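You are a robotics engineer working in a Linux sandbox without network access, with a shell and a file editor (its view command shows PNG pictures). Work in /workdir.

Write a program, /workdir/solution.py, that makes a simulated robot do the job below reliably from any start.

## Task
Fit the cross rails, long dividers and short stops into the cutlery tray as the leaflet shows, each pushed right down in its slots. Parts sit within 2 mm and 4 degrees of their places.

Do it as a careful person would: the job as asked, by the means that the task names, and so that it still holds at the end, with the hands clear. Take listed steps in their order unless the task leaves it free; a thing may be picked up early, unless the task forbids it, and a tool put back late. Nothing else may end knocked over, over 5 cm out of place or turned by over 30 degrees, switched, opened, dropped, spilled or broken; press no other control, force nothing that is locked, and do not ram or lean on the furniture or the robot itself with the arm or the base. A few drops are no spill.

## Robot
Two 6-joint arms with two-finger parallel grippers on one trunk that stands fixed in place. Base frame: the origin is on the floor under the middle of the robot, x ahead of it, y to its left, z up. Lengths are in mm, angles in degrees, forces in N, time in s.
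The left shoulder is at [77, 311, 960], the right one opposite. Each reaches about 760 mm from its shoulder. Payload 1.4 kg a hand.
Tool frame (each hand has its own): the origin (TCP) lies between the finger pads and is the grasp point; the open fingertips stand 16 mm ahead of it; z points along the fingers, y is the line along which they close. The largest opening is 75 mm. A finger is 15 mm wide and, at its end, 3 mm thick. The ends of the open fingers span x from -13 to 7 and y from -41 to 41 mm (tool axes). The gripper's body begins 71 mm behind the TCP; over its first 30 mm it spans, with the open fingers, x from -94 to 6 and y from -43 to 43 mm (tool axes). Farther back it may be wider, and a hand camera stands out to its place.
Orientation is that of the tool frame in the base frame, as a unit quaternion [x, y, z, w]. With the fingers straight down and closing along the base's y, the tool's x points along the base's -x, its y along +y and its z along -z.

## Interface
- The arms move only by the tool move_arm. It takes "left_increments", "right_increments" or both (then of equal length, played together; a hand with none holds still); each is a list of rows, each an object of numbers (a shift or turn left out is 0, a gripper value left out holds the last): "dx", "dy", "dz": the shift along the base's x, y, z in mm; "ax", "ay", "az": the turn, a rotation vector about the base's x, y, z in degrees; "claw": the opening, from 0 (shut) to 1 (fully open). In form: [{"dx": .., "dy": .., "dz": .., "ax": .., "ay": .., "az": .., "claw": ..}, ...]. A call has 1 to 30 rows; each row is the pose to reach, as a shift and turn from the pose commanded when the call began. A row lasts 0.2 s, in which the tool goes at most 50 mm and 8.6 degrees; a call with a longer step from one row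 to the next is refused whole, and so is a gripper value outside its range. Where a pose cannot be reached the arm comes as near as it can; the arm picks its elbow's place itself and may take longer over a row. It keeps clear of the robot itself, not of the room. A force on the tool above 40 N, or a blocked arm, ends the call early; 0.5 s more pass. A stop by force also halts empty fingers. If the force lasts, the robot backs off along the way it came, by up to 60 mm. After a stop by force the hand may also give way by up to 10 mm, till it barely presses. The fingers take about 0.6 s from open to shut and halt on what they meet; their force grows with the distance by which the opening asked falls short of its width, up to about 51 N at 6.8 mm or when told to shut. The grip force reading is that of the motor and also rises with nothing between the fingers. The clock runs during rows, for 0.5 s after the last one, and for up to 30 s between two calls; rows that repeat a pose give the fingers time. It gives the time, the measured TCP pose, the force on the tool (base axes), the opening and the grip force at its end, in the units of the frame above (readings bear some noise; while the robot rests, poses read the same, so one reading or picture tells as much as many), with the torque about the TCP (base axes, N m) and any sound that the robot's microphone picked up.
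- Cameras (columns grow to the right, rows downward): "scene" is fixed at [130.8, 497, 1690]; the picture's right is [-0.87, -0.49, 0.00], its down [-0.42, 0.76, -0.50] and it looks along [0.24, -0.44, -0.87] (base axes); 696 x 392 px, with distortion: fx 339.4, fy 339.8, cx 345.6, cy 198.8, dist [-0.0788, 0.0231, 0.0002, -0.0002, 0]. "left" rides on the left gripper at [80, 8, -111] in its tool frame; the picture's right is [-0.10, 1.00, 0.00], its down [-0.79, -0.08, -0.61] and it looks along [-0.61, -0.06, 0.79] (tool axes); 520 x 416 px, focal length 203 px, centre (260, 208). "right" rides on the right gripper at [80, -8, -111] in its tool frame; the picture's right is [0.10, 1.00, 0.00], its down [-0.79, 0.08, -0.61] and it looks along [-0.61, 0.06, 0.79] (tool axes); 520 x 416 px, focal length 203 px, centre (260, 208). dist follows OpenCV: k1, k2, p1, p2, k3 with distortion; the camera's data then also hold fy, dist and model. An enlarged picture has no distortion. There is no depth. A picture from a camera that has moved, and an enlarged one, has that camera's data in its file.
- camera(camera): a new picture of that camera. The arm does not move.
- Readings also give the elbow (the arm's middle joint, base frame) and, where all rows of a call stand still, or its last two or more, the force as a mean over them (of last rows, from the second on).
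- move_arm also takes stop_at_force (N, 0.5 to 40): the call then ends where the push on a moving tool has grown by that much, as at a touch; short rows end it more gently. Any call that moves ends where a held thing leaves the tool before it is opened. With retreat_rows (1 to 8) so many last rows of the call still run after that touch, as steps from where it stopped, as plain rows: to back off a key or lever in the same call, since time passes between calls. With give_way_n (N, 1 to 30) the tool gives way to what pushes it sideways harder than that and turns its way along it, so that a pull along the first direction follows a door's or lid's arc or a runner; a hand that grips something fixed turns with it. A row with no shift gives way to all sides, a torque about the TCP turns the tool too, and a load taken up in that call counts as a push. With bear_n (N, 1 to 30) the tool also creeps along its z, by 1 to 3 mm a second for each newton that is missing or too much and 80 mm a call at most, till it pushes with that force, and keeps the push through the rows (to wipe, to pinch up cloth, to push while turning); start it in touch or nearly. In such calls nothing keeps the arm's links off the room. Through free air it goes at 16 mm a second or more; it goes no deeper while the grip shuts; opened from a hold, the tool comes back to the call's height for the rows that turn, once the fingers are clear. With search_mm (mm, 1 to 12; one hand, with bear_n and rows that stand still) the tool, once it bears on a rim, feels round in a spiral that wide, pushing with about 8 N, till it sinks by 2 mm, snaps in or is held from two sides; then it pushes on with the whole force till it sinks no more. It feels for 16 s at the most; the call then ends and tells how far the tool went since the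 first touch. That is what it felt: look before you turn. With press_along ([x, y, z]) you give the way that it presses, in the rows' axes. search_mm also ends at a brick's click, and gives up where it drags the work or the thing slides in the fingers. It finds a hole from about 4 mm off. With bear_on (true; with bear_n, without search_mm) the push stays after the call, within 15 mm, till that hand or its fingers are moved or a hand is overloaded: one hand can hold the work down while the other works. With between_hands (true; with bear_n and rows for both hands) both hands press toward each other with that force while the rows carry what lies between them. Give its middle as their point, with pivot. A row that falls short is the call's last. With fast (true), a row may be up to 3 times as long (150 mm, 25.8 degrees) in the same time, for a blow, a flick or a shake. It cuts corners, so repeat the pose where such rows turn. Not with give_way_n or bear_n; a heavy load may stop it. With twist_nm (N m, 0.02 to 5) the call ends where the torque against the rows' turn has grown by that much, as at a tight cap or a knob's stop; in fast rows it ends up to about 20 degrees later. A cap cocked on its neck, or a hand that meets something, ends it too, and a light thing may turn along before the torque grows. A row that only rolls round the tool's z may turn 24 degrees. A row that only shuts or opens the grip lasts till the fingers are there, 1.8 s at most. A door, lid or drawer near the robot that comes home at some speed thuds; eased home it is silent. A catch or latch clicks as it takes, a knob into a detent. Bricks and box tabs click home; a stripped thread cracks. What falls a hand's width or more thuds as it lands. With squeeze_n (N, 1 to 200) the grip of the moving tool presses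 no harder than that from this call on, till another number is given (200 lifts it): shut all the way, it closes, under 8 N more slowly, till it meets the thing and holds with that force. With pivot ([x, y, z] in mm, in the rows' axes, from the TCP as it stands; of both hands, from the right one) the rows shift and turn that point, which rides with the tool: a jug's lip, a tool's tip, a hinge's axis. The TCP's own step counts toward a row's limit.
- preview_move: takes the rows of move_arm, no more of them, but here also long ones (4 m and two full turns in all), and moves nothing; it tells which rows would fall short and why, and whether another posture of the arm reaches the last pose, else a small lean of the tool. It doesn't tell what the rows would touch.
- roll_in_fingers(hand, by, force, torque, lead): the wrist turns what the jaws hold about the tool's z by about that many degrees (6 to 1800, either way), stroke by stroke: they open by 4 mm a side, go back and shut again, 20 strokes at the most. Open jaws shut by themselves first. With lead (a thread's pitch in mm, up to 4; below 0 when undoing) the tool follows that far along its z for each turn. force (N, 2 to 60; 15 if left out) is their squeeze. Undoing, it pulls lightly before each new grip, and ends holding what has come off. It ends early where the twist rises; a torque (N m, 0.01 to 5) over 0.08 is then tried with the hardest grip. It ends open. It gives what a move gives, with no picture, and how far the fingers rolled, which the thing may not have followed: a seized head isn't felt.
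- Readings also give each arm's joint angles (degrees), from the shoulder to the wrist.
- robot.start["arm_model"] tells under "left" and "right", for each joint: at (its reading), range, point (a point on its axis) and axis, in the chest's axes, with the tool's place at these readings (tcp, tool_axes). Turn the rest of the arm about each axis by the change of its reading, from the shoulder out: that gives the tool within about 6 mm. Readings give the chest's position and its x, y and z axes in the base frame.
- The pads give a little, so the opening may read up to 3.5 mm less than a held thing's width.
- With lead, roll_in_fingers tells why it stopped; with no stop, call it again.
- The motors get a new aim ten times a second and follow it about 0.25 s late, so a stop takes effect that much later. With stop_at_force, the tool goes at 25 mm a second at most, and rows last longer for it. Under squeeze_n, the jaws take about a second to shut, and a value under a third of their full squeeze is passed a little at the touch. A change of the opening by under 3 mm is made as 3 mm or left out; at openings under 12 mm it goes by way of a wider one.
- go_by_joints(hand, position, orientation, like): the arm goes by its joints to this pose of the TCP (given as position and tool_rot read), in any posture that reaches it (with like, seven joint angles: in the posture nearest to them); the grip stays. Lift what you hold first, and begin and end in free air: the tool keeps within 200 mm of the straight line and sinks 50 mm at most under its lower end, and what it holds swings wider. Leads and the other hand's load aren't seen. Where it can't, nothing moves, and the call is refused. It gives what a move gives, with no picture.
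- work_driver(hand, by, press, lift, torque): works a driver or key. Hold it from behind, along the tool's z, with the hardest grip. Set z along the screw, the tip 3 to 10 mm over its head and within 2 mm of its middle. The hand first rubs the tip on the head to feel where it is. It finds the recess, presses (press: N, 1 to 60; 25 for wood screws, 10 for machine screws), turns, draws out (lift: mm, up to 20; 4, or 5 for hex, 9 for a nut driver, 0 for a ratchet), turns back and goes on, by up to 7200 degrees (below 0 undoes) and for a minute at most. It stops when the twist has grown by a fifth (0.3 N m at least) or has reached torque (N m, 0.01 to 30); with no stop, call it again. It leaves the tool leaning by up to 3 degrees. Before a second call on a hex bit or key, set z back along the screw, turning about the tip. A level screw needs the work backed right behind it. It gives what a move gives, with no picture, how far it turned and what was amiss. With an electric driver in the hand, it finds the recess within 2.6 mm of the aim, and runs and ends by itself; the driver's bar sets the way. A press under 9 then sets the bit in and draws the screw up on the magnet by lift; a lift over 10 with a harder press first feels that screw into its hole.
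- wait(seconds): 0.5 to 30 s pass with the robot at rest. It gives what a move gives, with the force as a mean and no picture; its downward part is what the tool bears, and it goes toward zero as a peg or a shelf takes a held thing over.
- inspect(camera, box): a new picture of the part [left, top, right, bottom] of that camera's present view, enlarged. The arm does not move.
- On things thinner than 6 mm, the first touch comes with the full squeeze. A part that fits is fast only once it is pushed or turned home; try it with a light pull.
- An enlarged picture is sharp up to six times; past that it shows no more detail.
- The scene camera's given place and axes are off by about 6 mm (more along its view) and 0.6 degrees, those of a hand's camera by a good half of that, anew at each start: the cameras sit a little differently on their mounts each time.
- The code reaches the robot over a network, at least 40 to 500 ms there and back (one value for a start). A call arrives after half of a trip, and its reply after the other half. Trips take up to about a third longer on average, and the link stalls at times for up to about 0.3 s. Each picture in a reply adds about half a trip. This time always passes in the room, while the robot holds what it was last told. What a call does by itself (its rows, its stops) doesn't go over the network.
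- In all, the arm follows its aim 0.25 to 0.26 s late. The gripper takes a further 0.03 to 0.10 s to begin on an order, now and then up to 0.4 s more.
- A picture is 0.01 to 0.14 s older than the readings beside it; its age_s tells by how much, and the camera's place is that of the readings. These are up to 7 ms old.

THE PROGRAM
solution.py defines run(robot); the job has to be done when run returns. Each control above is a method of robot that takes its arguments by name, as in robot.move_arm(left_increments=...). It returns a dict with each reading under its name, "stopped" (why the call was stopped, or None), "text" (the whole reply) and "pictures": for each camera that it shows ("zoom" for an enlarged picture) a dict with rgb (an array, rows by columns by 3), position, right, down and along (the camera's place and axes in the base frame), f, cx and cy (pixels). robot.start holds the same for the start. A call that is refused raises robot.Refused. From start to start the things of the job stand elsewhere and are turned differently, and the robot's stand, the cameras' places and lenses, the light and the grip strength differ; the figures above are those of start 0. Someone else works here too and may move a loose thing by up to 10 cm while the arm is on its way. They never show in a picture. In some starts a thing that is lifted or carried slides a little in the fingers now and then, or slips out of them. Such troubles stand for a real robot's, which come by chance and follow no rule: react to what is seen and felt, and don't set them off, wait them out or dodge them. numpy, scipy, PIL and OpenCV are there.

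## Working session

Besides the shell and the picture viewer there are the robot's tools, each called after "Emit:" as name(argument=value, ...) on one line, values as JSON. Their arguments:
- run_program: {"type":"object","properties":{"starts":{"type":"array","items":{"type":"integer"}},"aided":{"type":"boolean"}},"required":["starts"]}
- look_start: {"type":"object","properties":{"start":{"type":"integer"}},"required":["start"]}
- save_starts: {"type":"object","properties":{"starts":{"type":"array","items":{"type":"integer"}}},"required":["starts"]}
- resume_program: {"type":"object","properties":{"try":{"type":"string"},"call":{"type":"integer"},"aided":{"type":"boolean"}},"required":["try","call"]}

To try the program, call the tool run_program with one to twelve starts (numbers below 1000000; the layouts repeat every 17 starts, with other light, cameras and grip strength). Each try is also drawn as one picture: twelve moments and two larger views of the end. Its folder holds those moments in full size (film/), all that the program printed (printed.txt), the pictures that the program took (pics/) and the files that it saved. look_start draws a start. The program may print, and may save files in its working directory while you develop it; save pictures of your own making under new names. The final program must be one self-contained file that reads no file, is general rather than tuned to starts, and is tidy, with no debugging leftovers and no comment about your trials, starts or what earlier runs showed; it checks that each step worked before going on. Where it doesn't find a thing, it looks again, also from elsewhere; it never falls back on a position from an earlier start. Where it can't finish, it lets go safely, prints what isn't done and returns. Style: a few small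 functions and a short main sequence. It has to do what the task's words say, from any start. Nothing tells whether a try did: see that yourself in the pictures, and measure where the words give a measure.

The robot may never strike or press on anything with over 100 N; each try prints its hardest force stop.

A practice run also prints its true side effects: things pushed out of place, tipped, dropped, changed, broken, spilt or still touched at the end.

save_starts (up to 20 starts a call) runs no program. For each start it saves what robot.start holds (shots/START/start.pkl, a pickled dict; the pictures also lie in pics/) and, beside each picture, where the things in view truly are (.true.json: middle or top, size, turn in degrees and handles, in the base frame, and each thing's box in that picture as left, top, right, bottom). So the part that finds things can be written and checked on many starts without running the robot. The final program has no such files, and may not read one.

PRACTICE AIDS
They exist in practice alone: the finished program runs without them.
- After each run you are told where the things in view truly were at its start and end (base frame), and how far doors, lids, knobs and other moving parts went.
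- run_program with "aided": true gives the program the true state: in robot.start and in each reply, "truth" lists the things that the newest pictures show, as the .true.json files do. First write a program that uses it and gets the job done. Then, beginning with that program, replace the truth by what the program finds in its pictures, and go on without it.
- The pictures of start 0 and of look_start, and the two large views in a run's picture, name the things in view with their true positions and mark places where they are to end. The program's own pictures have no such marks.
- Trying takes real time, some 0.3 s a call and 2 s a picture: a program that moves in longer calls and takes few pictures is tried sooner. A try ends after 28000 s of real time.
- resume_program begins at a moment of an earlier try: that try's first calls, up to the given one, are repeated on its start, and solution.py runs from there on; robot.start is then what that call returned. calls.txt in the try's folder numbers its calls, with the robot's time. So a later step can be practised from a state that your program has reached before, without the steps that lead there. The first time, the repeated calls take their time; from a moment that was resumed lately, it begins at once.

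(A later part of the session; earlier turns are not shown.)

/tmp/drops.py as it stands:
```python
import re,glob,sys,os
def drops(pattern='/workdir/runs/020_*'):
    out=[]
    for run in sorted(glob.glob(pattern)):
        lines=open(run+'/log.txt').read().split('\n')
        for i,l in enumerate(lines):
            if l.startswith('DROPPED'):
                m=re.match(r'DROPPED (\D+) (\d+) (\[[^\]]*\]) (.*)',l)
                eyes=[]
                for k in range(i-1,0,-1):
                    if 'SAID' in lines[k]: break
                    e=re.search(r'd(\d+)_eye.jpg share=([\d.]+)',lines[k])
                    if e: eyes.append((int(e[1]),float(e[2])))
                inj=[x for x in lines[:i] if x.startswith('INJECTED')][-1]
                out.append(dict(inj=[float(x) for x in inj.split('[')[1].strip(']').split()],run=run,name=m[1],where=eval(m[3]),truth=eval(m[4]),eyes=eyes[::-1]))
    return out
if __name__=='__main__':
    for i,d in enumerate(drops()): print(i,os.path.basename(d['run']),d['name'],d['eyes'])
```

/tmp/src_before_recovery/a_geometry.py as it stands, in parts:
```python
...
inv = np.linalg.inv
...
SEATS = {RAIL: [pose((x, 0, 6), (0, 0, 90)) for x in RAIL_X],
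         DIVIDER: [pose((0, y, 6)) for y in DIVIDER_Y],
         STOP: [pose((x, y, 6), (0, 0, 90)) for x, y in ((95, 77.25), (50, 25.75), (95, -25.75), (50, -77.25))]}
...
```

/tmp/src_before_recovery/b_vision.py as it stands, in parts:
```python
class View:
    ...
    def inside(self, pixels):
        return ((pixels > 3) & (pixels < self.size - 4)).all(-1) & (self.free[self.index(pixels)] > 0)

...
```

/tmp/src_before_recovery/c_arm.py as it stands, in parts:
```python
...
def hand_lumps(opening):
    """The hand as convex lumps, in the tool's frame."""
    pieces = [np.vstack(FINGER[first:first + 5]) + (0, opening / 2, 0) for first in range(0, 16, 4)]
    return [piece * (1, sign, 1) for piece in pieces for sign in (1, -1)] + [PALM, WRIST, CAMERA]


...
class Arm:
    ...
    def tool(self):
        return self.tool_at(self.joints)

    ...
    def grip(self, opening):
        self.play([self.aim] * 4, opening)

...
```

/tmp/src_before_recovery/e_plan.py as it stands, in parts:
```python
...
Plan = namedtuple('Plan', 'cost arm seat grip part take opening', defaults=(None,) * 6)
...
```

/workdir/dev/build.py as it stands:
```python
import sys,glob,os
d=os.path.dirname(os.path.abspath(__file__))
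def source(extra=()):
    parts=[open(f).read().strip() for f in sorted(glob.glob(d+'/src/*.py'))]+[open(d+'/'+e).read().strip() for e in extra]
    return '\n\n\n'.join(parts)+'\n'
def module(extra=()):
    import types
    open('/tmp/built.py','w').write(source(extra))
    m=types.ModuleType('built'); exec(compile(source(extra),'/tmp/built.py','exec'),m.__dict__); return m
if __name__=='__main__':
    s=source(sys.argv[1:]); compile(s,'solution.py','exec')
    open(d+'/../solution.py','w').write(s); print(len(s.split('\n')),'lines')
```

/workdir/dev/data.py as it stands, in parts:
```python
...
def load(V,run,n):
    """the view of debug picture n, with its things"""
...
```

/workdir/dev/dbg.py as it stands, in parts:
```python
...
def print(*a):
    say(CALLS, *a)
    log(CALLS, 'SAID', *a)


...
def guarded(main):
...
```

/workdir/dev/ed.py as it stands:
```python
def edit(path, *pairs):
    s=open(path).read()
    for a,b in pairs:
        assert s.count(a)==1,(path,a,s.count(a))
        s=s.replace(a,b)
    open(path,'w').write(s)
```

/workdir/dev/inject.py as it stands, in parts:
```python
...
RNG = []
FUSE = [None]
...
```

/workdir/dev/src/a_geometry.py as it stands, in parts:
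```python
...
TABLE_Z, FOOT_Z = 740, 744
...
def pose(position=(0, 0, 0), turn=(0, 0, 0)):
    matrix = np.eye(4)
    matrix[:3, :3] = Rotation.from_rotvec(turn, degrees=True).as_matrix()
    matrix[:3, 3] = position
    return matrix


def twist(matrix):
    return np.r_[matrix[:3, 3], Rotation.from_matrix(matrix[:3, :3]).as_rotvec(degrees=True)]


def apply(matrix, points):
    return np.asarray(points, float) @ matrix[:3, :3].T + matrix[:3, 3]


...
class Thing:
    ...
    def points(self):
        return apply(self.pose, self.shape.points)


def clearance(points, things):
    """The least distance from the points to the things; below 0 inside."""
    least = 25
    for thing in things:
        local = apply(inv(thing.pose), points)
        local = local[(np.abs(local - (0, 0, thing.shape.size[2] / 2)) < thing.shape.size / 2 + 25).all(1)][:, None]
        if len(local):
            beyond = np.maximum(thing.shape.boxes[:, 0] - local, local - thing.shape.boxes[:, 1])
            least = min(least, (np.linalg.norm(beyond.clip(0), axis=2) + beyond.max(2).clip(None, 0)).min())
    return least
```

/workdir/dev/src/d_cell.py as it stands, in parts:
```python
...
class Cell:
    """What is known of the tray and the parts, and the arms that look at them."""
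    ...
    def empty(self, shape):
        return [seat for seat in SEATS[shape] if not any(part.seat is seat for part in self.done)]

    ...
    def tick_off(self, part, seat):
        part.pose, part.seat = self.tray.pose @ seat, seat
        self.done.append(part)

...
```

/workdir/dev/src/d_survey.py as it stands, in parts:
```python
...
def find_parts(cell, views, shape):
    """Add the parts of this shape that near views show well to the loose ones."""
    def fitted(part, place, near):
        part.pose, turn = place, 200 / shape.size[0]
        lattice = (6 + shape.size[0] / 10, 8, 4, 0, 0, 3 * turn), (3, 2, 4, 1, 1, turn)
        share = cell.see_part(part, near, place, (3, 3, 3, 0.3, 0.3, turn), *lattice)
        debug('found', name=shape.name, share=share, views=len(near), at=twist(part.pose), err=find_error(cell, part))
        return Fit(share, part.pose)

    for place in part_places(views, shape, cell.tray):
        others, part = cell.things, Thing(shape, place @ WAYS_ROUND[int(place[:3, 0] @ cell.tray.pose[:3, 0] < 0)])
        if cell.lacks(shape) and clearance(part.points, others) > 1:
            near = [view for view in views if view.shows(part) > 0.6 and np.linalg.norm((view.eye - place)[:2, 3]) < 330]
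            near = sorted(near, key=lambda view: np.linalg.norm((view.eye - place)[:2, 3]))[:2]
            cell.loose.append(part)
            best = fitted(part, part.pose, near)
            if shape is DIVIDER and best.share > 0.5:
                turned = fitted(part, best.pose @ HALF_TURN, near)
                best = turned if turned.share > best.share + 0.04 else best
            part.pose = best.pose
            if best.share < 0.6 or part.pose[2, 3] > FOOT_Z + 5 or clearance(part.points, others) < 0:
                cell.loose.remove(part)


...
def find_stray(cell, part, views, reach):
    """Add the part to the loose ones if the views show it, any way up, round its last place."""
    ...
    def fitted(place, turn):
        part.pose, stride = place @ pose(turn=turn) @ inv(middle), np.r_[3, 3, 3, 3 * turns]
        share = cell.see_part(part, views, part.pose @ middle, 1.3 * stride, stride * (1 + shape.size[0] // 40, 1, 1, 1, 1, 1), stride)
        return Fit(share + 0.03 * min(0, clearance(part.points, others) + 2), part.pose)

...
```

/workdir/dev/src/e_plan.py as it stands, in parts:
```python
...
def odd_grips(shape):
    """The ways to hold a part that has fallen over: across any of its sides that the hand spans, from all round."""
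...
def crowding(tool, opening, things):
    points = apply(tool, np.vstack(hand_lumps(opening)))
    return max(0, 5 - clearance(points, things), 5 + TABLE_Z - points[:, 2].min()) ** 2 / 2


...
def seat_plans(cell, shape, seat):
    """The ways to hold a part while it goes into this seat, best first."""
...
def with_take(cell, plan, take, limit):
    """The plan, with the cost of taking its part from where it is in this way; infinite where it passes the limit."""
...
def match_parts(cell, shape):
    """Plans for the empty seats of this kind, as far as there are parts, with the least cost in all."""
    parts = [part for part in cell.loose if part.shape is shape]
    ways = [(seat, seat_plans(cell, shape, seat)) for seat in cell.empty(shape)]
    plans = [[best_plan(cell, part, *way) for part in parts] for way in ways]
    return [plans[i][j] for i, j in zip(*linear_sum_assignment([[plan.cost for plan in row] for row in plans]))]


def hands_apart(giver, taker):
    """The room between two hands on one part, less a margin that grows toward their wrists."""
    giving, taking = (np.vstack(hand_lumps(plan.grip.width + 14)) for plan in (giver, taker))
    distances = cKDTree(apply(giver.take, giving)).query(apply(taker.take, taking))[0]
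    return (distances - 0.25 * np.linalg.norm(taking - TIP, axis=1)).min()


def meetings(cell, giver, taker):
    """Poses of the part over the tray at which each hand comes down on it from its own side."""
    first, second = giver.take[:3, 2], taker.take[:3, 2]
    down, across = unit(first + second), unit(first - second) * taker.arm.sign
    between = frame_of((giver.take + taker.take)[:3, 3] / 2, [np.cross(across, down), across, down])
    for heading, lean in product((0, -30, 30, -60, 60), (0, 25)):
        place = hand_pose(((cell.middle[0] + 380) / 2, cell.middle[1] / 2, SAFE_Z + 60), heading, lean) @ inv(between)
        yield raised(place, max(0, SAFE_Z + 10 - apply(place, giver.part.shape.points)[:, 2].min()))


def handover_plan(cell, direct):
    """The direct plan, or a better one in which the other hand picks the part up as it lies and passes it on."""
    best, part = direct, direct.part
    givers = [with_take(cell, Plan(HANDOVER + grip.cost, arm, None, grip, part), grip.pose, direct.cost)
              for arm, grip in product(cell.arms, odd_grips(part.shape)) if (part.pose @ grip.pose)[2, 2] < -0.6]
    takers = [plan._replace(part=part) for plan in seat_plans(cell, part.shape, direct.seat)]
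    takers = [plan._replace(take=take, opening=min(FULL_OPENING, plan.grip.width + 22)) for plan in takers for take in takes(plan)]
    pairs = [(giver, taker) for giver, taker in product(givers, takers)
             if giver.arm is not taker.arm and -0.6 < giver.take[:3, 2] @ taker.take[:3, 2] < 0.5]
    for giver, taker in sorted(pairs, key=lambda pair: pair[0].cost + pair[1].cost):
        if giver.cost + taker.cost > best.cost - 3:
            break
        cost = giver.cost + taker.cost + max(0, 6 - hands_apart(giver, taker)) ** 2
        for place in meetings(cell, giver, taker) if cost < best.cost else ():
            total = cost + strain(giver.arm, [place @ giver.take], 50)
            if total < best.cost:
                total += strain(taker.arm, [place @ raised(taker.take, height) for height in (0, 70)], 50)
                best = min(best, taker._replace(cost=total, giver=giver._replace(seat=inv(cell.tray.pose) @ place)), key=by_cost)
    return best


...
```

```bash
cd /tmp; ls /workdir/shots | tr '\n' ' '; cat > /tmp/t11.py <<'E'
import sys,time,pickle; sys.path[:0]=['/tmp','/workdir/dev']
import numpy as np,cv2,build,data,os
from drops import drops
os.chdir('/tmp')
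V=build.module(['dbg.py'])
V.debug=lambda tag,*a,**k: None
D=drops()
S={s.name:s for s in (V.RAIL,V.DIVIDER,V.STOP)}
class R: pass
for i in map(int,sys.argv[1:]) if sys.argv[1:] else range(len(D)):
    d=D[i]; shape=S[d['name']]
    ns=[n for n,s in d['eyes'] if s>0.68]
    if len(ns)<2: continue
    L=[data.load(V,d['run'],n) for n in ns]
    views,things=[l[0] for l in L],L[-1][1]
    r=R(); r.start=pickle.load(open('/workdir/shots/%s/start.pkl'%d['run'].split('start')[1],'rb'))
    cell=V.Cell(r); cell.tray=things[0]
    for t in things[1:]:
        seats=[s for s in V.SEATS[t.shape] if np.linalg.norm((cell.tray.pose@s-t.pose)[:3,3])<3]
        if seats: cell.tick_off(t,seats[0])
        else: cell.loose.append(t)
    t=time.time()
    part=V.Thing(shape,things[0].pose@V.pose(d['inj'][:3],d['inj'][3:])); part.strayed=True
    f='/tmp/stray%d.pkl'%i
    if os.path.exists(f):
        ok,part.pose=pickle.load(open(f,'rb'))
        if ok: cell.loose.append(part)
    else:
        ok=V.find_stray(cell,part,views,35); pickle.dump((ok,part.pose),open(f,'wb'))
    tt=d['truth'][0]; T=V.pose((*tt[0][:2],740),(0,0,tt[1]+90))@V.inv(things[0].pose)@part.pose
    c=V.apply(T,(0,0,shape.size[2]/2))
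    tr=min([t for t in d['truth'][1:]],key=lambda t:np.linalg.norm(t[0]-c))
    print(i,d['name'],ok,'err',np.round(c-tr[0],1),'tilt',round(np.degrees(np.arccos(T[2,2]))),'true',tr[2],'t %.1f'%(time.time()-t),end=' | ')
    if not ok: print(); continue
    t=time.time()
    direct=max(V.match_parts(cell,shape),key=lambda p:p.part.strayed)
    p=V.handover_plan(cell,direct)
    print('direct %.0f best %.0f'%(direct.cost,p.cost),p.arm and p.arm.side,p.grip and p.grip.width,end=' ')
    if p.giver:
        g=p.giver; tool=part.pose@g.take
        print('giver %.0f w %.0f open %.0f down %.0f apart %.0f angle %.0f'%(g.cost,g.grip.width,g.opening,np.degrees(np.arccos(-tool[2,2])),V.hands_apart(g,p),np.degrees(np.arccos(g.take[:3,2]@p.take[:3,2]))),end=' ')
    print('t %.1f'%(time.time()-t),flush=True)
E
export OMP_NUM_THREADS=1; (python3 t11.py $(seq 0 14) > a.txt 2>&1 &  python3 t11.py $(seq 15 29) > b.txt 2>&1; wait); cat a.txt b.txt
```

```text
0 1 10 11 12 13 14 15 16 17 18 19 2 20 21 22 23 24 25 26 27 28 29 3 30 31 32 33 34 35 36 37 38 39 4 40 41 42 43 44 45 46 47 48 49 5 50 51 52 53 54 55 56 6 7 8 9 0 cross rail True err [-0.   0.4 -0.4] tilt 1 true 0 t 12.7 | Traceback (most recent call last):
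  File "/tmp/t11.py", line 37, in <module>
    p=V.handover_plan(cell,direct)
  File "/tmp/built.py", line 1154, in handover_plan
    if giver.arm is not taker.arm and -0.6 < giver.take[:3, 2] @ taker.take[:3, 2] < 0.5]
                                             ~~~~~~~~~~^^^^^^^
TypeError: 'NoneType' object is not subscriptable
15 cross rail True err [ 1.1 -0.2 -1.2] tilt 67 true 67 t 12.7 | Traceback (most recent call last):
  File "/tmp/t11.py", line 37, in <module>
    p=V.handover_plan(cell,direct)
  File "/tmp/built.py", line 1154, in handover_plan
    if giver.arm is not taker.arm and -0.6 < giver.take[:3, 2] @ taker.take[:3, 2] < 0.5]
                                             ~~~~~~~~~~^^^^^^^
TypeError: 'NoneType' object is not subscriptable
```

```bash
cd /workdir/dev; python3 - <<'E'
from ed import edit
edit('src/e_plan.py',("if giver.arm is not taker.arm and -0.6","if giver.cost < direct.cost and giver.arm is not taker.arm and -0.6"))
E
cd /tmp; export OMP_NUM_THREADS=1; (python3 t11.py $(seq 0 14) > a.txt 2>&1 &  python3 t11.py $(seq 15 29) > b.txt 2>&1; wait); cat a.txt b.txt
```

```text
0 cross rail True err [-0.   0.4 -0.4] tilt 1 true 0 t 0.0 | direct 0 best 0 right 10.0 t 0.4
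1 long divider True err [-0.2 -0.4 -0.3] tilt 89 true 90 t 16.6 | direct 200 best 52 right 6.0 giver 17 w 50 open 72 down 37 apart 15 angle 69 t 2.2
2 short stop True err [ 2.5  1.  -6. ] tilt 76 true 62 t 9.4 | direct 98 best 48 right 56.0 giver 40 w 50 open 72 down 46 apart 6 angle 83 t 3.6
3 short stop False err [ 0.7  2.7 32. ] tilt 1 true 4 t 10.0 | 
4 short stop False err [ 9.8  0.3 -6. ] tilt 2 true 4 t 10.2 | 
5 cross rail True err [ 0.6 -0.  -1.4] tilt 54 true 53 t 12.4 | direct 32 best 32 left 10.0 t 1.0
6 long divider True err [ 0.6 -0.2  0. ] tilt 1 true 0 t 16.9 | direct 1 best 1 left 6.0 t 0.5
7 short stop True err [ 0.4  0.4 -0.8] tilt 1 true 0 t 10.2 | direct 12 best 12 left 56.0 t 1.8
8 short stop False err [ 0.  0. 42.] tilt 0 true 0 t 9.8 | 
9 short stop False err [ 44. -76.  28.] tilt 0 true 56 t 10.2 | 
10 cross rail True err [ 1.  -0.4 -4.1] tilt 157 true 155 t 12.2 | direct 200 best 63 left 10.0 giver 46 w 10 open 32 down 27 apart 6 angle 125 t 5.3
11 long divider True err [ 0.2 -0.2  0.7] tilt 88 true 90 t 11.6 | direct 200 best 42 left 6.0 giver 15 w 50 open 72 down 30 apart 15 angle 69 t 1.0
12 short stop True err [ 0.1 -0.2 -0. ] tilt 0 true 0 t 9.2 | direct 0 best 0 right 6.0 t 1.5
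13 short stop True err [0.2 0.2 0.2] tilt 0 true 0 t 9.1 | direct 0 best 0 right 6.0 t 1.5
14 short stop True err [ 0.6  2.  -2. ] tilt 82 true 82 t 9.0 | direct 200 best 45 left 56.0 giver 15 w 50 open 72 down 37 apart 2 angle 124 t 4.6
15 cross rail True err [ 1.1 -0.2 -1.2] tilt 67 true 67 t 0.0 | direct 30 best 30 right 10.0 t 0.8
16 long divider True err [ 0.6 -0.1 -1. ] tilt 10 true 10 t 17.1 | direct 1 best 1 left 6.0 t 0.4
17 short stop True err [ 1.2  0.8 -1. ] tilt 1 true 0 t 10.0 | direct 12 best 12 left 56.0 t 1.8
18 short stop False err [ 4.6  3.4 31. ] tilt 2 true 0 t 10.3 | 
19 short stop True err [ 0.8 -0.5 -1.1] tilt 45 true 44 t 9.7 | direct 11 best 11 right 56.0 t 2.0
20 cross rail True err [ 0.4 -0.1 -0.9] tilt 94 true 93 t 12.6 | direct 97 best 18 right 10.0 giver 15 w 22 open 44 down 29 apart 10 angle 101 t 1.4
22 short stop True err [ 0.8  0.7 -1.5] tilt 116 true 116 t 7.2 | direct 200 best 200 None None t 4.3
24 short stop False err [-17.2 -65.2  74. ] tilt 1 true 0 t 7.1 | 
25 cross rail True err [-0.1 -0.3 -0.8] tilt 89 true 90 t 12.4 | direct 200 best 15 left 10.0 giver 15 w 22 open 44 down 15 apart 19 angle 90 t 1.3
26 long divider True err [ 0.1  0.5 -0.1] tilt 0 true 0 t 15.9 | direct 0 best 0 right 6.0 t 0.4
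27 short stop True err [ 0.8 -0.3 -1.2] tilt 1 true 0 t 9.5 | direct 3 best 3 left 6.0 t 1.8
28 short stop True err [ 0.5  0.1 -0.7] tilt 86 true 86 t 9.8 | direct 200 best 51 left 6.0 giver 46 w 44 open 52 down 30 apart 6 angle 102 t 3.7
29 short stop False err [ 0.  2. 18.] tilt 0 true 44 t 9.3 | 
```

```bash
cd /tmp; cp t11.py t12.py; cat >> t12.py <<'E'
    givers=[V.with_take(cell,V.Plan(V.HANDOVER+g.cost,arm,None,g,part),g.pose,200) for arm in cell.arms for g in V.odd_grips(shape) if (part.pose@g.pose)[2,2]<-0.6]
    print(len(givers), 'part',np.round(V.twist(V.inv(cell.tray.pose)@part.pose)))
    for g in sorted(givers,key=V.by_cost)[:12]:
        if g.take is None: break
        tool=part.pose@g.take; pts=V.apply(tool,np.vstack(V.hand_lumps(g.opening)))
        print('  ',g.arm.side,'%.1f'%g.cost,g.grip.width,g.opening,np.round(V.apply(g.take,V.TIP)),np.round(g.take[:3,2],1),'low %.1f'%(pts[:,2].min()-740),'clear %.1f'%V.clearance(pts,[t for t in cell.things if t is not part]))
E
python3 t12.py 15 22 5 28
```

```text
15 cross rail True err [ 1.1 -0.2 -1.2] tilt 67 true 67 t 0.0 | direct 30 best 30 right 10.0 t 0.8
112 part [  -8. -149.   11.   67.    0.    0.]
   left 36.6 22.0 30.0 [-78.  -4.  11.] [ 0. -1.  0.] low 4.5 clear -1.0
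   right 36.6 22.0 30.0 [-78.  -4.  11.] [ 0. -1.  0.] low 4.5 clear -1.0
   right 37.1 22.0 30.0 [-25.  -4.  11.] [ 0. -1.  0.] low 4.5 clear -1.1
   left 38.5 22.0 44.0 [26. -1. 11.] [ 0.5 -0.9  0. ] low 2.6 clear -1.9
   right 38.5 22.0 44.0 [26. -1. 11.] [ 0.5 -0.9  0. ] low 2.6 clear -1.9
   left 38.7 22.0 44.0 [-24.  -1.  11.] [ 0.5 -0.9  0. ] low 2.6 clear -1.9
   right 38.7 22.0 44.0 [-24.  -1.  11.] [ 0.5 -0.9  0. ] low 2.6 clear -1.9
   left 39.0 22.0 44.0 [-77.  -1.  11.] [ 0.5 -0.9  0. ] low 2.6 clear -1.9
   right 39.0 22.0 44.0 [-77.  -1.  11.] [ 0.5 -0.9  0. ] low 2.6 clear -1.9
   left 39.1 22.0 44.0 [-77.  -3.  11.] [ 0.3 -1.   0. ] low 2.2 clear -1.9
   right 39.1 22.0 44.0 [-77.  -3.  11.] [ 0.3 -1.   0. ] low 2.2 clear -1.9
   left 39.4 22.0 44.0 [26. -3. 11.] [ 0.3 -1.   0. ] low 2.1 clear -2.0
22 short stop True err [ 0.8  0.7 -1.5] tilt 116 true 116 t 0.0 | direct 200 best 200 None None t 4.0
140 part [ 74. 165.  22.  86.  91.  57.]
   left 15.0 44 66 [ 0.  1. 12.] [-0.  -0.7  0.7] low 16.6 clear 9.5
   left 15.0 44 66 [ 0.  1. 11.] [-0.  -0.5  0.9] low 16.4 clear 6.0
   left 15.0 44 66 [ 0.  1. 24.] [-0.  -0.7  0.7] low 11.4 clear 7.9
   left 15.4 44 66 [ 0.  1. 23.] [-0.  -0.5  0.9] low 11.1 clear 4.1
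   left 25.2 44 66 [ 0.  0. 13.] [-0.  -0.9  0.5] low 16.5 clear 11.0
   left 40.5 44 66 [ 0.  1. 10.] [-0.  -0.3  1. ] low 15.7 clear -2.1
   left 43.9 44 66 [ 0.  1. 22.] [-0.  -0.3  1. ] low 10.4 clear -2.6
5 cross rail True err [ 0.6 -0.  -1.4] tilt 54 true 53 t 0.0 | direct 32 best 32 left 10.0 t 1.0
80 part [ -18. -200.    9.  -54.    0.   -0.]
   right 39.9 22.0 36.0 [-25.   4.  11.] [ 0.  1. -0.] low -0.3 clear -1.8
   right 41.1 22.0 36.0 [-78.   4.  11.] [ 0.  1. -0.] low -0.3 clear -2.0
   right 42.4 22.0 36.0 [25.  4. 11.] [ 0.  1. -0.] low -0.3 clear -2.2
   right 44.5 22.0 30.0 [26.  1. 11.] [ 0.5  0.9 -0. ] low 2.3 clear -2.2
   right 44.8 22.0 44.0 [78.  4. 11.] [ 0.  1. -0.] low -2.7 clear -2.6
   right 45.4 22.0 44.0 [-24.   3.  11.] [ 0.3  1.  -0. ] low -2.2 clear -2.8
   right 45.8 22.0 44.0 [26.  3. 11.] [ 0.3  1.  -0. ] low -2.2 clear -2.8
   right 45.9 22.0 44.0 [79.  3. 11.] [ 0.3  1.  -0. ] low -2.3 clear -2.9
   right 46.4 22.0 44.0 [-24.   1.  11.] [ 0.5  0.9 -0. ] low -1.8 clear -2.9
   right 46.5 22.0 44.0 [79.  1. 11.] [ 0.5  0.9 -0. ] low -1.8 clear -2.9
   right 46.5 22.0 44.0 [-77.   3.  11.] [ 0.3  1.  -0. ] low -2.2 clear -2.9
   right 46.7 22.0 44.0 [-77.   1.  11.] [ 0.5  0.9 -0. ] low -1.8 clear -3.0
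28 short stop True err [ 0.5  0.1 -0.7] tilt 86 true 86 t 0.0 | direct 200 best 51 left 6.0 giver 46 w 44 open 52 down 30 apart 6 angle 102 t 3.8
132 part [-26. 137.  11.  81.  61.  94.]
   left 32.6 50.0 58.0 [-8.  1. 25.] [-0.9 -0.5  0. ] low 5.6 clear -0.3
   left 34.7 50.0 58.0 [-7.  1. 25.] [-1.  -0.3  0. ] low 4.9 clear -0.7
   left 35.1 50.0 72.0 [10.  0. 25.] [-0.5 -0.9  0. ] low 13.4 clear -1.3
   left 35.7 50.0 72.0 [ 1.  1. 25.] [-0.7 -0.7  0. ] low 9.4 clear -1.4
   left 38.7 50.0 58.0 [-9.  1. 25.] [-0.7 -0.7  0. ] low 5.9 clear -1.3
   left 41.8 50.0 72.0 [10. -1. 25.] [-0.3 -1.   0. ] low 11.4 clear -2.3
   left 42.2 50.0 58.0 [ 2.  1. 25.] [-0.9 -0.5  0. ] low 9.6 clear -1.9
   left 42.4 50.0 72.0 [11.  1. 25.] [-0.7 -0.7  0. ] low 13.4 clear -2.4
   right 42.5 50.0 72.0 [10. -1. 25.] [ 0.3 -1.   0. ] low 10.6 clear -2.3
   left 44.4 50.0 72.0 [ 0.  0. 25.] [-0.5 -0.9  0. ] low 9.4 clear -2.7
   left 44.5 50.0 72.0 [-0. -1. 25.] [-0.3 -1.   0. ] low 7.4 clear -2.7
   left 44.9 50.0 58.0 [ 3.  1. 25.] [-1.  -0.3  0. ] low 8.9 clear -2.3
```

```bash
cd /tmp; cat >> t12.py <<'E'
    takers=[p._replace(part=part) for p in V.seat_plans(cell,shape,direct.seat)]
    print(direct.seat[:2,3],[(p.arm.side[0],int(p.grip.width),round(p.cost)) for p in takers if p.cost<200])
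    print(cell.arms[0].limits.T)
E
python3 t12.py 22 | tail -4
```

```text
   left 43.9 44 66 [ 0.  1. 22.] [-0.  -0.3  1. ] low 10.4 clear -2.6
[95.  77.2] [('l', 56, 11), ('l', 56, 12), ('l', 56, 13), ('l', 56, 14), ('l', 56, 14), ('l', 6, 15), ('l', 6, 15), ('l', 56, 15), ('l', 6, 16), ('l', 6, 18), ('l', 6, 20), ('l', 6, 25), ('l', 6, 27), ('l', 56, 27), ('l', 6, 33), ('l', 6, 44), ('l', 6, 52)]
[[-148.  -88.    2.  -88.    2. -118.]
 [ 173.  118.  175.   88.  178.  118.]]
```

```bash
cd /workdir/dev; python3 - <<'E'
from ed import edit
edit('src/a_geometry.py',
('''def clearance(points, things):
    """The least distance from the points to the things; below 0 inside."""
    least = 25
    for thing in things:
        local = apply(inv(thing.pose), points)
        local = local[(np.abs(local - (0, 0, thing.shape.size[2] / 2)) < thing.shape.size / 2 + 25).all(1)][:, None]
        if len(local):
            beyond = np.maximum(thing.shape.boxes[:, 0] - local, local - thing.shape.boxes[:, 1])
            least = min(least, (np.linalg.norm(beyond.clip(0), axis=2) + beyond.max(2).clip(None, 0)).min())
    return least
''','''def clearances(points, things):
    """The distance from each point to the things, up to 25; below 0 inside."""
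    least = np.full(len(points), 25.0)
    for thing in things:
        local = apply(inv(thing.pose), points)
        near = (np.abs(local - (0, 0, thing.shape.size[2] / 2)) < thing.shape.size / 2 + 25).all(1)
        beyond = np.maximum(thing.shape.boxes[:, 0] - local[near, None], local[near, None] - thing.shape.boxes[:, 1])
        least[near] = np.minimum(least[near], (np.linalg.norm(beyond.clip(0), axis=2) + beyond.max(2).clip(None, 0)).min(1))
    return least
'''))
edit('src/d_survey.py',("clearance(part.points, others) > 1","clearances(part.points, others).min() > 1"),
("clearance(part.points, others) < 0","clearances(part.points, others).min() < 0"),
("clearance(part.points, others) + 2","clearances(part.points, others).min() + 2"))
edit('src/e_plan.py',
("""    return max(0, 5 - clearance(points, things), 5 + TABLE_Z - points[:, 2].min()) ** 2 / 2""",
"""    room = np.minimum(clearances(points, things), points[:, 2] - TABLE_Z)
    return max(0, 5 - room.min()) ** 2 / 2 + 2 * (room < 0).sum()"""),
("""for plan in seat_plans(cell, part.shape, direct.seat)]""","""for seat in cell.empty(part.shape) for plan in seat_plans(cell, part.shape, seat)]"""),
("product((0, -30, 30, -60, 60), (0, 25))","product((0, -30, 30, -60, 60), (0, 30))"))
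E
cd /tmp; sed -i 's/V.clearance(pts,\(.*\)))$/V.clearances(pts,\1).min())/' t12.py; export OMP_NUM_THREADS=1; (python3 t11.py 1 2 5 7 10 11 14 > a.txt 2>&1 &  python3 t11.py 15 19 20 22 25 28 > b.txt 2>&1; wait); cat a.txt b.txt
```

```text
1 long divider True err [-0.2 -0.4 -0.3] tilt 89 true 90 t 0.0 | direct 200 best 24 right 6.0 giver 17 w 50 open 72 down 37 apart 13 angle 71 t 2.6
2 short stop True err [ 2.5  1.  -6. ] tilt 76 true 62 t 0.0 | direct 200 best 68 left 6.0 giver 58 w 44 open 58 down 29 apart 4 angle 101 t 4.7
5 cross rail True err [ 0.6 -0.  -1.4] tilt 54 true 53 t 0.0 | direct 104 best 93 left 10.0 giver 91 w 22 open 30 down 45 apart 5 angle 90 t 1.2
7 short stop True err [ 0.4  0.4 -0.8] tilt 1 true 0 t 0.0 | direct 12 best 12 left 56.0 t 2.7
10 cross rail True err [ 1.  -0.4 -4.1] tilt 157 true 155 t 0.0 | direct 200 best 83 left 10.0 giver 66 w 10 open 32 down 27 apart 18 angle 125 t 10.8
11 long divider True err [ 0.2 -0.2  0.7] tilt 88 true 90 t 0.0 | direct 200 best 20 left 6.0 giver 15 w 50 open 72 down 30 apart 13 angle 71 t 1.2
14 short stop True err [ 0.6  2.  -2. ] tilt 82 true 82 t 0.0 | direct 200 best 45 left 56.0 giver 15 w 50 open 72 down 37 apart 2 angle 124 t 5.8
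15 cross rail True err [ 1.1 -0.2 -1.2] tilt 67 true 67 t 0.0 | direct 80 best 58 left 10.0 giver 54 w 22 open 30 down 37 apart 4 angle 95 t 1.1
19 short stop True err [ 0.8 -0.5 -1.1] tilt 45 true 44 t 0.0 | direct 11 best 11 right 56.0 t 2.9
20 cross rail True err [ 0.4 -0.1 -0.9] tilt 94 true 93 t 0.0 | direct 190 best 15 left 10.0 giver 15 w 22 open 44 down 15 apart 8 angle 90 t 1.8
22 short stop True err [ 0.8  0.7 -1.5] tilt 116 true 116 t 0.0 | direct 200 best 19 right 6.0 giver 15 w 44 open 66 down 19 apart 23 angle 125 t 4.8
25 cross rail True err [-0.1 -0.3 -0.8] tilt 89 true 90 t 0.0 | direct 200 best 15 left 10.0 giver 15 w 22 open 44 down 15 apart 19 angle 90 t 1.5
28 short stop True err [ 0.5  0.1 -0.7] tilt 86 true 86 t 0.0 | direct 200 best 61 right 56.0 giver 46 w 50 open 72 down 22 apart 5 angle 79 t 5.7
```

```bash
cd /workdir/dev; cat > exp8.py <<'E'
# debug only: some parts get one deliberate drop
_fit = fit
CHANCE = 0.55


def fit(cell, plan):
    rng = RNG[0]
    FUSE[0] = None
    if not plan.part.strayed and rng.random() < CHANCE:
        FUSE[0] = int(rng.integers(4, 36) if rng.random() < 0.8 else rng.integers(36, 110))
    try:
        _fit(cell, plan)
    finally:
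        FUSE[0] = None


run = guarded(run)
E
python3 build.py dbg.py inject.py exp8.py; timeout 500 python3 sim.py 2 dbg.py full.py | tail -5; grep -c . /tmp/sim/log.txt
```

```text
1734 lines
[342] All nine parts are seated.
483
```

Emit:
run_program(starts=[2,9,5,1], aided=true)

```text
start 2: the program ran to its end; ended at 726 s after 466 calls; force stops 0; side effects: none; picture: runs/021_start2/film.png
truly, at the start (base frame, mm): cutlery tray middle [445.0, 35.0, 768.0], turned -90.0 degrees; cross rail middle [445.0, -120.0, 756.0], turned 0.0 degrees; cross rail middle [445.0, -160.0, 756.0], turned 0.0 degrees; long divider middle [445.0, -200.0, 770.0], turned -90.0 degrees; long divider middle [445.0, -240.0, 770.0], turned -90.0 degrees; long divider middle [450.0, -307.0, 765.0], turned -91.0 degrees; short stop middle [363.0, 207.0, 770.0], turned -90.0 degrees; short stop middle [418.0, 207.0, 770.0], turned -90.0 degrees; short stop middle [473.0, 207.0, 770.0], turned -90.0 degrees; short stop middle [528.0, 207.0, 770.0], turned -90.0 degrees; brown mailer right inner wall middle [395.0, 334.0, 741.0], turned to 0.0 degrees (shut 90.0, open 0.0); brown mailer right wall top middle [395.0, 367.0, 741.0], turned to 0.0 degrees (shut 90.0, open 0.0); brown mailer right front ear middle [309.0, 410.0, 741.0], turned to -0.0 degrees (shut 90.0, open 0.0); brown mailer right outer wall middle [395.0, 401.0, 741.0], turned to -0.0 degrees (shut 90.0, open 0.0); brown mailer right back ear middle [481.0, 410.0, 741.0], turned to 0.0 degrees (shut 90.0, open 0.0)
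truly, at the end (base frame, mm): cutlery tray middle [445.0, 35.0, 768.0], turned -90.0 degrees; cross rail middle [355.0, 35.0, 757.0], turned 90.0 degrees; cross rail middle [435.0, 35.0, 757.0], turned 90.0 degrees; long divider middle [445.0, 87.0, 771.0], turned -90.0 degrees; long divider middle [445.0, -17.0, 771.0], turned -90.0 degrees; long divider middle [445.0, 35.0, 771.0], turned -90.0 degrees; short stop middle [495.0, -43.0, 772.0], turned -90.0 degrees; short stop middle [539.0, 10.0, 772.0], turned -90.0 degrees; short stop middle [540.0, 113.0, 771.0], turned -90.0 degrees; short stop middle [494.0, 61.0, 772.0], turned -90.0 degrees; brown mailer right front ear middle [309.0, 410.0, 741.0], turned to -0.0 degrees (shut 90.0, open 0.0); brown mailer front wall middle [308.0, 520.0, 741.0], turned to 0.0 degrees (shut 90.0, open 0.0); brown mailer right outer wall middle [395.0, 401.0, 741.0], turned to -0.0 degrees (shut 90.0, open 0.0); brown mailer right wall top middle [395.0, 367.0, 741.0], turned to 0.0 degrees (shut 90.0, open 0.0); brown mailer right inner wall middle [395.0, 334.0, 741.0], turned to 0.0 degrees (shut 90.0, open 0.0); brown mailer middle [395.0, 520.0, 741.0], turned -90.0 degrees
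truly, parts that move: brown mailer right inner wall turns from 90 (shut) to 0 (open) degrees: 0 at the start, 0 to 0 on the way, 0 at the end; brown mailer right wall top turns from 90 (shut) to 0 (open) degrees: 0 at the start, 0 to 0 on the way, 0 at the end; brown mailer right front ear turns from 90 (shut) to 0 (open) degrees: -0 at the start, -0 to -0 on the way, -0 at the end; brown mailer right outer wall turns from 90 (shut) to 0 (open) degrees: -0 at the start, -0 to -0 on the way, -0 at the end; brown mailer right back ear turns from 90 (shut) to 0 (open) degrees: 0 at the start, 0 to 0 on the way, 0 at the end; brown mailer front wall turns from 90 (shut) to 0 (open) degrees: 0 at the start, 0 to 0 on the way, 0 at the end; brown mailer right lid wing turns from 90 (shut) to 0 (open) degrees: 0 at the start, 0 to 0 on the way, 0 at the end
[38] Trying again: a cross rail slipped out of the fingers.
[357] Trying again: a short stop slipped out of the fingers.
[466] All nine parts are seated.

start 9: the program ran to its end; ended at 603 s after 261 calls; force stops 0; side effects: none; picture: runs/021_start9/film.png
truly, at the start (base frame, mm): cutlery tray middle [345.0, -165.0, 768.0], turned -90.0 degrees; cross rail middle [345.0, -320.0, 756.0], turned 0.0 degrees; cross rail middle [329.0, -360.0, 756.0], turned 0.0 degrees; long divider middle [345.0, -400.0, 770.0], turned -90.0 degrees; long divider middle [345.0, -440.0, 770.0], turned -90.0 degrees; long divider middle [386.0, -504.0, 765.0], turned -91.0 degrees; short stop middle [263.0, 7.0, 770.0], turned -90.0 degrees; short stop middle [318.0, 7.0, 770.0], turned -90.0 degrees; short stop middle [373.0, 7.0, 770.0], turned -90.0 degrees; short stop middle [428.0, 7.0, 770.0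], turned -90.0 degrees; brown mailer middle [295.0, 320.0, 741.0], turned -90.0 degrees; brown mailer back wall middle [382.0, 320.0, 741.0], turned to -0.0 degrees (shut 90.0, open 0.0); brown mailer left outer wall middle [295.0, 439.0, 741.0], turned to -0.0 degrees (shut 90.0, open 0.0); brown mailer left back ear middle [381.0, 430.0, 741.0], turned to 0.0 degrees (shut 90.0, open 0.0); brown mailer front wall middle [208.0, 320.0, 741.0], turned to 0.0 degrees (shut 90.0, open 0.0); brown mailer left wall top middle [295.0, 473.0, 741.0], turned to 0.0 degrees (shut 90.0, open 0.0)
truly, at the end (base frame, mm): cutlery tray middle [345.0, -165.0, 768.0], turned -90.0 degrees; cross rail middle [338.0, -311.0, 758.0], turned 3.0 degrees; cross rail middle [255.0, -165.0, 757.0], turned 90.0 degrees; long divider middle [345.0, -400.0, 770.0], turned -90.0 degrees; long divider middle [345.0, -440.0, 770.0], turned -90.0 degrees; long divider middle [386.0, -504.0, 765.0], turned -91.0 degrees; short stop middle [263.0, 7.0, 770.0], turned -90.0 degrees; short stop middle [318.0, 7.0, 770.0], turned -90.0 degrees; short stop middle [373.0, 7.0, 770.0], turned -90.0 degrees; short stop middle [428.0, 7.0, 770.0], turned -90.0 degrees; brown mailer left outer wall middle [295.0, 439.0, 741.0], turned to -0.0 degrees (shut 90.0, open 0.0); brown mailer left wall top middle [295.0, 473.0, 741.0], turned to 0.0 degrees (shut 90.0, open 0.0); brown mailer left front ear middle [209.0, 430.0, 741.0], turned to -0.0 degrees (shut 90.0, open 0.0); brown mailer left inner wall middle [295.0, 506.0, 741.0], turned to 0.0 degrees (shut 90.0, open 0.0); brown mailer left back ear middle [381.0, 430.0, 741.0], turned to 0.0 degrees (shut 90.0, open 0.0); brown mailer middle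 [295.0, 320.0, 741.0], turned -90.0 degrees
truly, parts that move: brown mailer back wall turns from 90 (shut) to 0 (open) degrees: -0 at the start, -0 to -0 on the way, -0 at the end; brown mailer left outer wall turns from 90 (shut) to 0 (open) degrees: -0 at the start, -0 to -0 on the way, -0 at the end; brown mailer left back ear turns from 90 (shut) to 0 (open) degrees: 0 at the start, 0 to 0 on the way, 0 at the end; brown mailer front wall turns from 90 (shut) to 0 (open) degrees: 0 at the start, 0 to 0 on the way, 0 at the end; brown mailer left wall top turns from 90 (shut) to 0 (open) degrees: 0 at the start, 0 to 0 on the way, 0 at the end; brown mailer right outer wall turns from 90 (shut) to 0 (open) degrees: -0 at the start, -0 to -0 on the way, -0 at the end; brown mailer right wall top turns from 90 (shut) to 0 (open) degrees: 0 at the start, 0 to 0 on the way, 0 at the end; brown mailer right back ear turns from 90 (shut) to 0 (open) degrees: 0 at the start, 0 to 0 on the way, 0 at the end
[91] Trying again: a cross rail slipped out of the fingers.
[112] Trying again: the hand does not get to a cross rail.
[138] Trying again: the hand does not get to a cross rail.
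[164] Trying again: the hand does not get to a cross rail.
[190] Trying again: the hand does not get to a cross rail.
[215] Trying again: the hand does not get to a cross rail.
[241] Trying again: the hand does not get to a cross rail.
[259] Stopped: too many tries at a cross rail.
[261] Not fitted: 1 cross rail, 3 long divider, 4 short stop

start 5: the program ran to its end; ended at 880 s after 343 calls; force stops 0; side effects: none; picture: runs/021_start5/film.png
truly, at the start (base frame, mm): cutlery tray middle [445.0, 35.0, 768.0], turned -90.0 degrees; cross rail middle [445.0, -120.0, 756.0], turned 0.0 degrees; cross rail middle [445.0, -160.0, 756.0], turned 0.0 degrees; long divider middle [445.0, -200.0, 770.0], turned -90.0 degrees; long divider middle [445.0, -240.0, 770.0], turned -90.0 degrees; long divider middle [434.0, -307.0, 765.0], turned -87.0 degrees; short stop middle [363.0, 207.0, 770.0], turned -90.0 degrees; short stop middle [418.0, 207.0, 770.0], turned -90.0 degrees; short stop middle [473.0, 207.0, 770.0], turned -90.0 degrees; short stop middle [528.0, 207.0, 770.0], turned -90.0 degrees; brown mailer right inner wall middle [395.0, 334.0, 741.0], turned to 0.0 degrees (shut 90.0, open 0.0); brown mailer right wall top middle [395.0, 367.0, 741.0], turned to 0.0 degrees (shut 90.0, open 0.0); brown mailer right front ear middle [309.0, 410.0, 741.0], turned to -0.0 degrees (shut 90.0, open 0.0); brown mailer right outer wall middle [395.0, 401.0, 741.0], turned to -0.0 degrees (shut 90.0, open 0.0); brown mailer right back ear middle [481.0, 410.0, 741.0], turned to 0.0 degrees (shut 90.0, open 0.0)
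truly, at the end (base frame, mm): cutlery tray middle [445.0, 35.0, 768.0], turned -90.0 degrees; cross rail middle [434.0, 34.0, 757.0], turned 90.0 degrees; cross rail middle [355.0, 34.0, 757.0], turned 90.0 degrees; long divider middle [437.0, -99.0, 753.0], turned 90.0 degrees; long divider middle [445.0, -240.0, 770.0], turned -90.0 degrees; long divider middle [434.0, -307.0, 765.0], turned -87.0 degrees; short stop middle [363.0, 207.0, 770.0], turned -90.0 degrees; short stop middle [418.0, 207.0, 770.0], turned -90.0 degrees; short stop middle [473.0, 207.0, 770.0], turned -90.0 degrees; short stop middle [528.0, 207.0, 770.0], turned -90.0 degrees; brown mailer right front ear middle [309.0, 410.0, 741.0], turned to -0.0 degrees (shut 90.0, open 0.0); brown mailer front wall middle [308.0, 520.0, 741.0], turned to 0.0 degrees (shut 90.0, open 0.0); brown mailer right outer wall middle [395.0, 401.0, 741.0], turned to -0.0 degrees (shut 90.0, open 0.0); brown mailer right wall top middle [395.0, 367.0, 741.0], turned to 0.0 degrees (shut 90.0, open 0.0); brown mailer right inner wall middle [395.0, 334.0, 741.0], turned to 0.0 degrees (shut 90.0, open 0.0); brown mailer middle [395.0, 520.0, 741.0], turned -90.0 degrees
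truly, parts that move: brown mailer right inner wall turns from 90 (shut) to 0 (open) degrees: 0 at the start, 0 to 0 on the way, 0 at the end; brown mailer right wall top turns from 90 (shut) to 0 (open) degrees: 0 at the start, 0 to 0 on the way, 0 at the end; brown mailer right front ear turns from 90 (shut) to 0 (open) degrees: -0 at the start, -0 to -0 on the way, -0 at the end; brown mailer right outer wall turns from 90 (shut) to 0 (open) degrees: -0 at the start, -0 to -0 on the way, -0 at the end; brown mailer right back ear turns from 90 (shut) to 0 (open) degrees: 0 at the start, 0 to 0 on the way, 0 at the end; brown mailer front wall turns from 90 (shut) to 0 (open) degrees: 0 at the start, 0 to 0 on the way, 0 at the end; brown mailer right lid wing turns from 90 (shut) to 0 (open) degrees: 0 at the start, 0 to 0 on the way, 0 at the end; brown mailer left front ear turns from 90 (shut) to 0 (open) degrees: -0 at the start, -0 to -0 on the way, -0 at the end
[114] Trying again: a long divider slipped out of the fingers.
[136] Trying again: the hand does not get to a long divider.
[163] Trying again: the hand does not get to a long divider.
[190] Trying again: the hand does not get to a long divider.
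[217] Trying again: the hand does not get to a long divider.
[244] Trying again: the hand does not get to a long divider.
[271] Trying again: the hand does not get to a long divider.
[295] Trying again: a long divider is not under the hand.
[322] Trying again: the hand does not get to a long divider.
[341] Stopped: too many tries at a long divider.
[343] Not fitted: 3 long divider, 4 short stop

start 1: the program ran to its end; ended at 895 s after 364 calls; force stops 0; side effects: none; picture: runs/021_start1/film.png
truly, at the start (base frame, mm): cutlery tray middle [345.0, -165.0, 768.0], turned -90.0 degrees; cross rail middle [345.0, -320.0, 756.0], turned 0.0 degrees; cross rail middle [345.0, -360.0, 756.0], turned 0.0 degrees; long divider middle [345.0, -400.0, 770.0], turned -90.0 degrees; long divider middle [345.0, -440.0, 770.0], turned -90.0 degrees; long divider middle [385.0, -504.0, 765.0], turned -89.0 degrees; short stop middle [263.0, 7.0, 770.0], turned -90.0 degrees; short stop middle [318.0, 7.0, 770.0], turned -90.0 degrees; short stop middle [373.0, 7.0, 770.0], turned -90.0 degrees; short stop middle [428.0, 7.0, 770.0], turned -90.0 degrees; brown mailer right inner wall middle [295.0, 134.0, 741.0], turned to 0.0 degrees (shut 90.0, open 0.0); brown mailer right wall top middle [295.0, 167.0, 741.0], turned to 0.0 degrees (shut 90.0, open 0.0); brown mailer right outer wall middle [295.0, 201.0, 741.0], turned to -0.0 degrees (shut 90.0, open 0.0); brown mailer right front ear middle [209.0, 210.0, 741.0], turned to -0.0 degrees (shut 90.0, open 0.0); brown mailer right back ear middle [381.0, 210.0, 741.0], turned to 0.0 degrees (shut 90.0, open 0.0); brown mailer right lid wing middle [468.0, 220.0, 741.0], turned to 0.0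 degrees (shut 90.0, open 0.0)
truly, at the end (base frame, mm): cutlery tray middle [345.0, -166.0, 768.0], turned -90.0 degrees; cross rail middle [255.0, -166.0, 757.0], turned 90.0 degrees; cross rail middle [335.0, -166.0, 757.0], turned 90.0 degrees; long divider middle [331.0, -299.0, 753.0], turned 90.0 degrees; long divider middle [345.0, -440.0, 770.0], turned -90.0 degrees; long divider middle [385.0, -504.0, 765.0], turned -89.0 degrees; short stop middle [263.0, 7.0, 770.0], turned -90.0 degrees; short stop middle [318.0, 7.0, 770.0], turned -90.0 degrees; short stop middle [373.0, 7.0, 770.0], turned -90.0 degrees; short stop middle [428.0, 7.0, 770.0], turned -90.0 degrees; brown mailer left outer wall middle [295.0, 439.0, 741.0], turned to -0.0 degrees (shut 90.0, open 0.0); brown mailer left wall top middle [295.0, 473.0, 741.0], turned to 0.0 degrees (shut 90.0, open 0.0); brown mailer left inner wall middle [295.0, 506.0, 741.0], turned to 0.0 degrees (shut 90.0, open 0.0); brown mailer front wall middle [208.0, 320.0, 741.0], turned to 0.0 degrees (shut 90.0, open 0.0); brown mailer middle [295.0, 320.0, 741.0], turned -90.0 degrees; brown mailer left back ear middle [381.0, 430.0, 741.0], turned to 0.0 degrees (shut 90.0, open 0.0)
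truly, parts that move: brown mailer right inner wall turns from 90 (shut) to 0 (open) degrees: 0 at the start, 0 to 0 on the way, 0 at the end; brown mailer right wall top turns from 90 (shut) to 0 (open) degrees: 0 at the start, 0 to 0 on the way, 0 at the end; brown mailer right outer wall turns from 90 (shut) to 0 (open) degrees: -0 at the start, -0 to -0 on the way, -0 at the end; brown mailer right front ear turns from 90 (shut) to 0 (open) degrees: -0 at the start, -0 to -0 on the way, -0 at the end; brown mailer right back ear turns from 90 (shut) to 0 (open) degrees: 0 at the start, 0 to 0 on the way, 0 at the end; brown mailer right lid wing turns from 90 (shut) to 0 (open) degrees: 0 at the start, 0 to 0 on the way, 0 at the end; brown mailer back wall turns from 90 (shut) to 0 (open) degrees: -0 at the start, -0 to -0 on the way, -0 at the end; brown mailer left outer wall turns from 90 (shut) to 0 (open) degrees: -0 at the start, -0 to -0 on the way, -0 at the end
[37] Trying again: a cross rail slipped out of the fingers.
[140] Trying again: a long divider slipped out of the fingers.
[162] Trying again: the hand does not get to a long divider.
[188] Trying again: the hand does not get to a long divider.
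[214] Trying again: the hand does not get to a long divider.
[240] Trying again: the hand does not get to a long divider.
[266] Trying again: the hand does not get to a long divider.
[292] Trying again: the hand does not get to a long divider.
[318] Trying again: the hand does not get to a long divider.
[344] Trying again: the hand does not get to a long divider.
[362] Stopped: too many tries at a long divider.
[364] Not fitted: 3 long divider, 4 short stop
```

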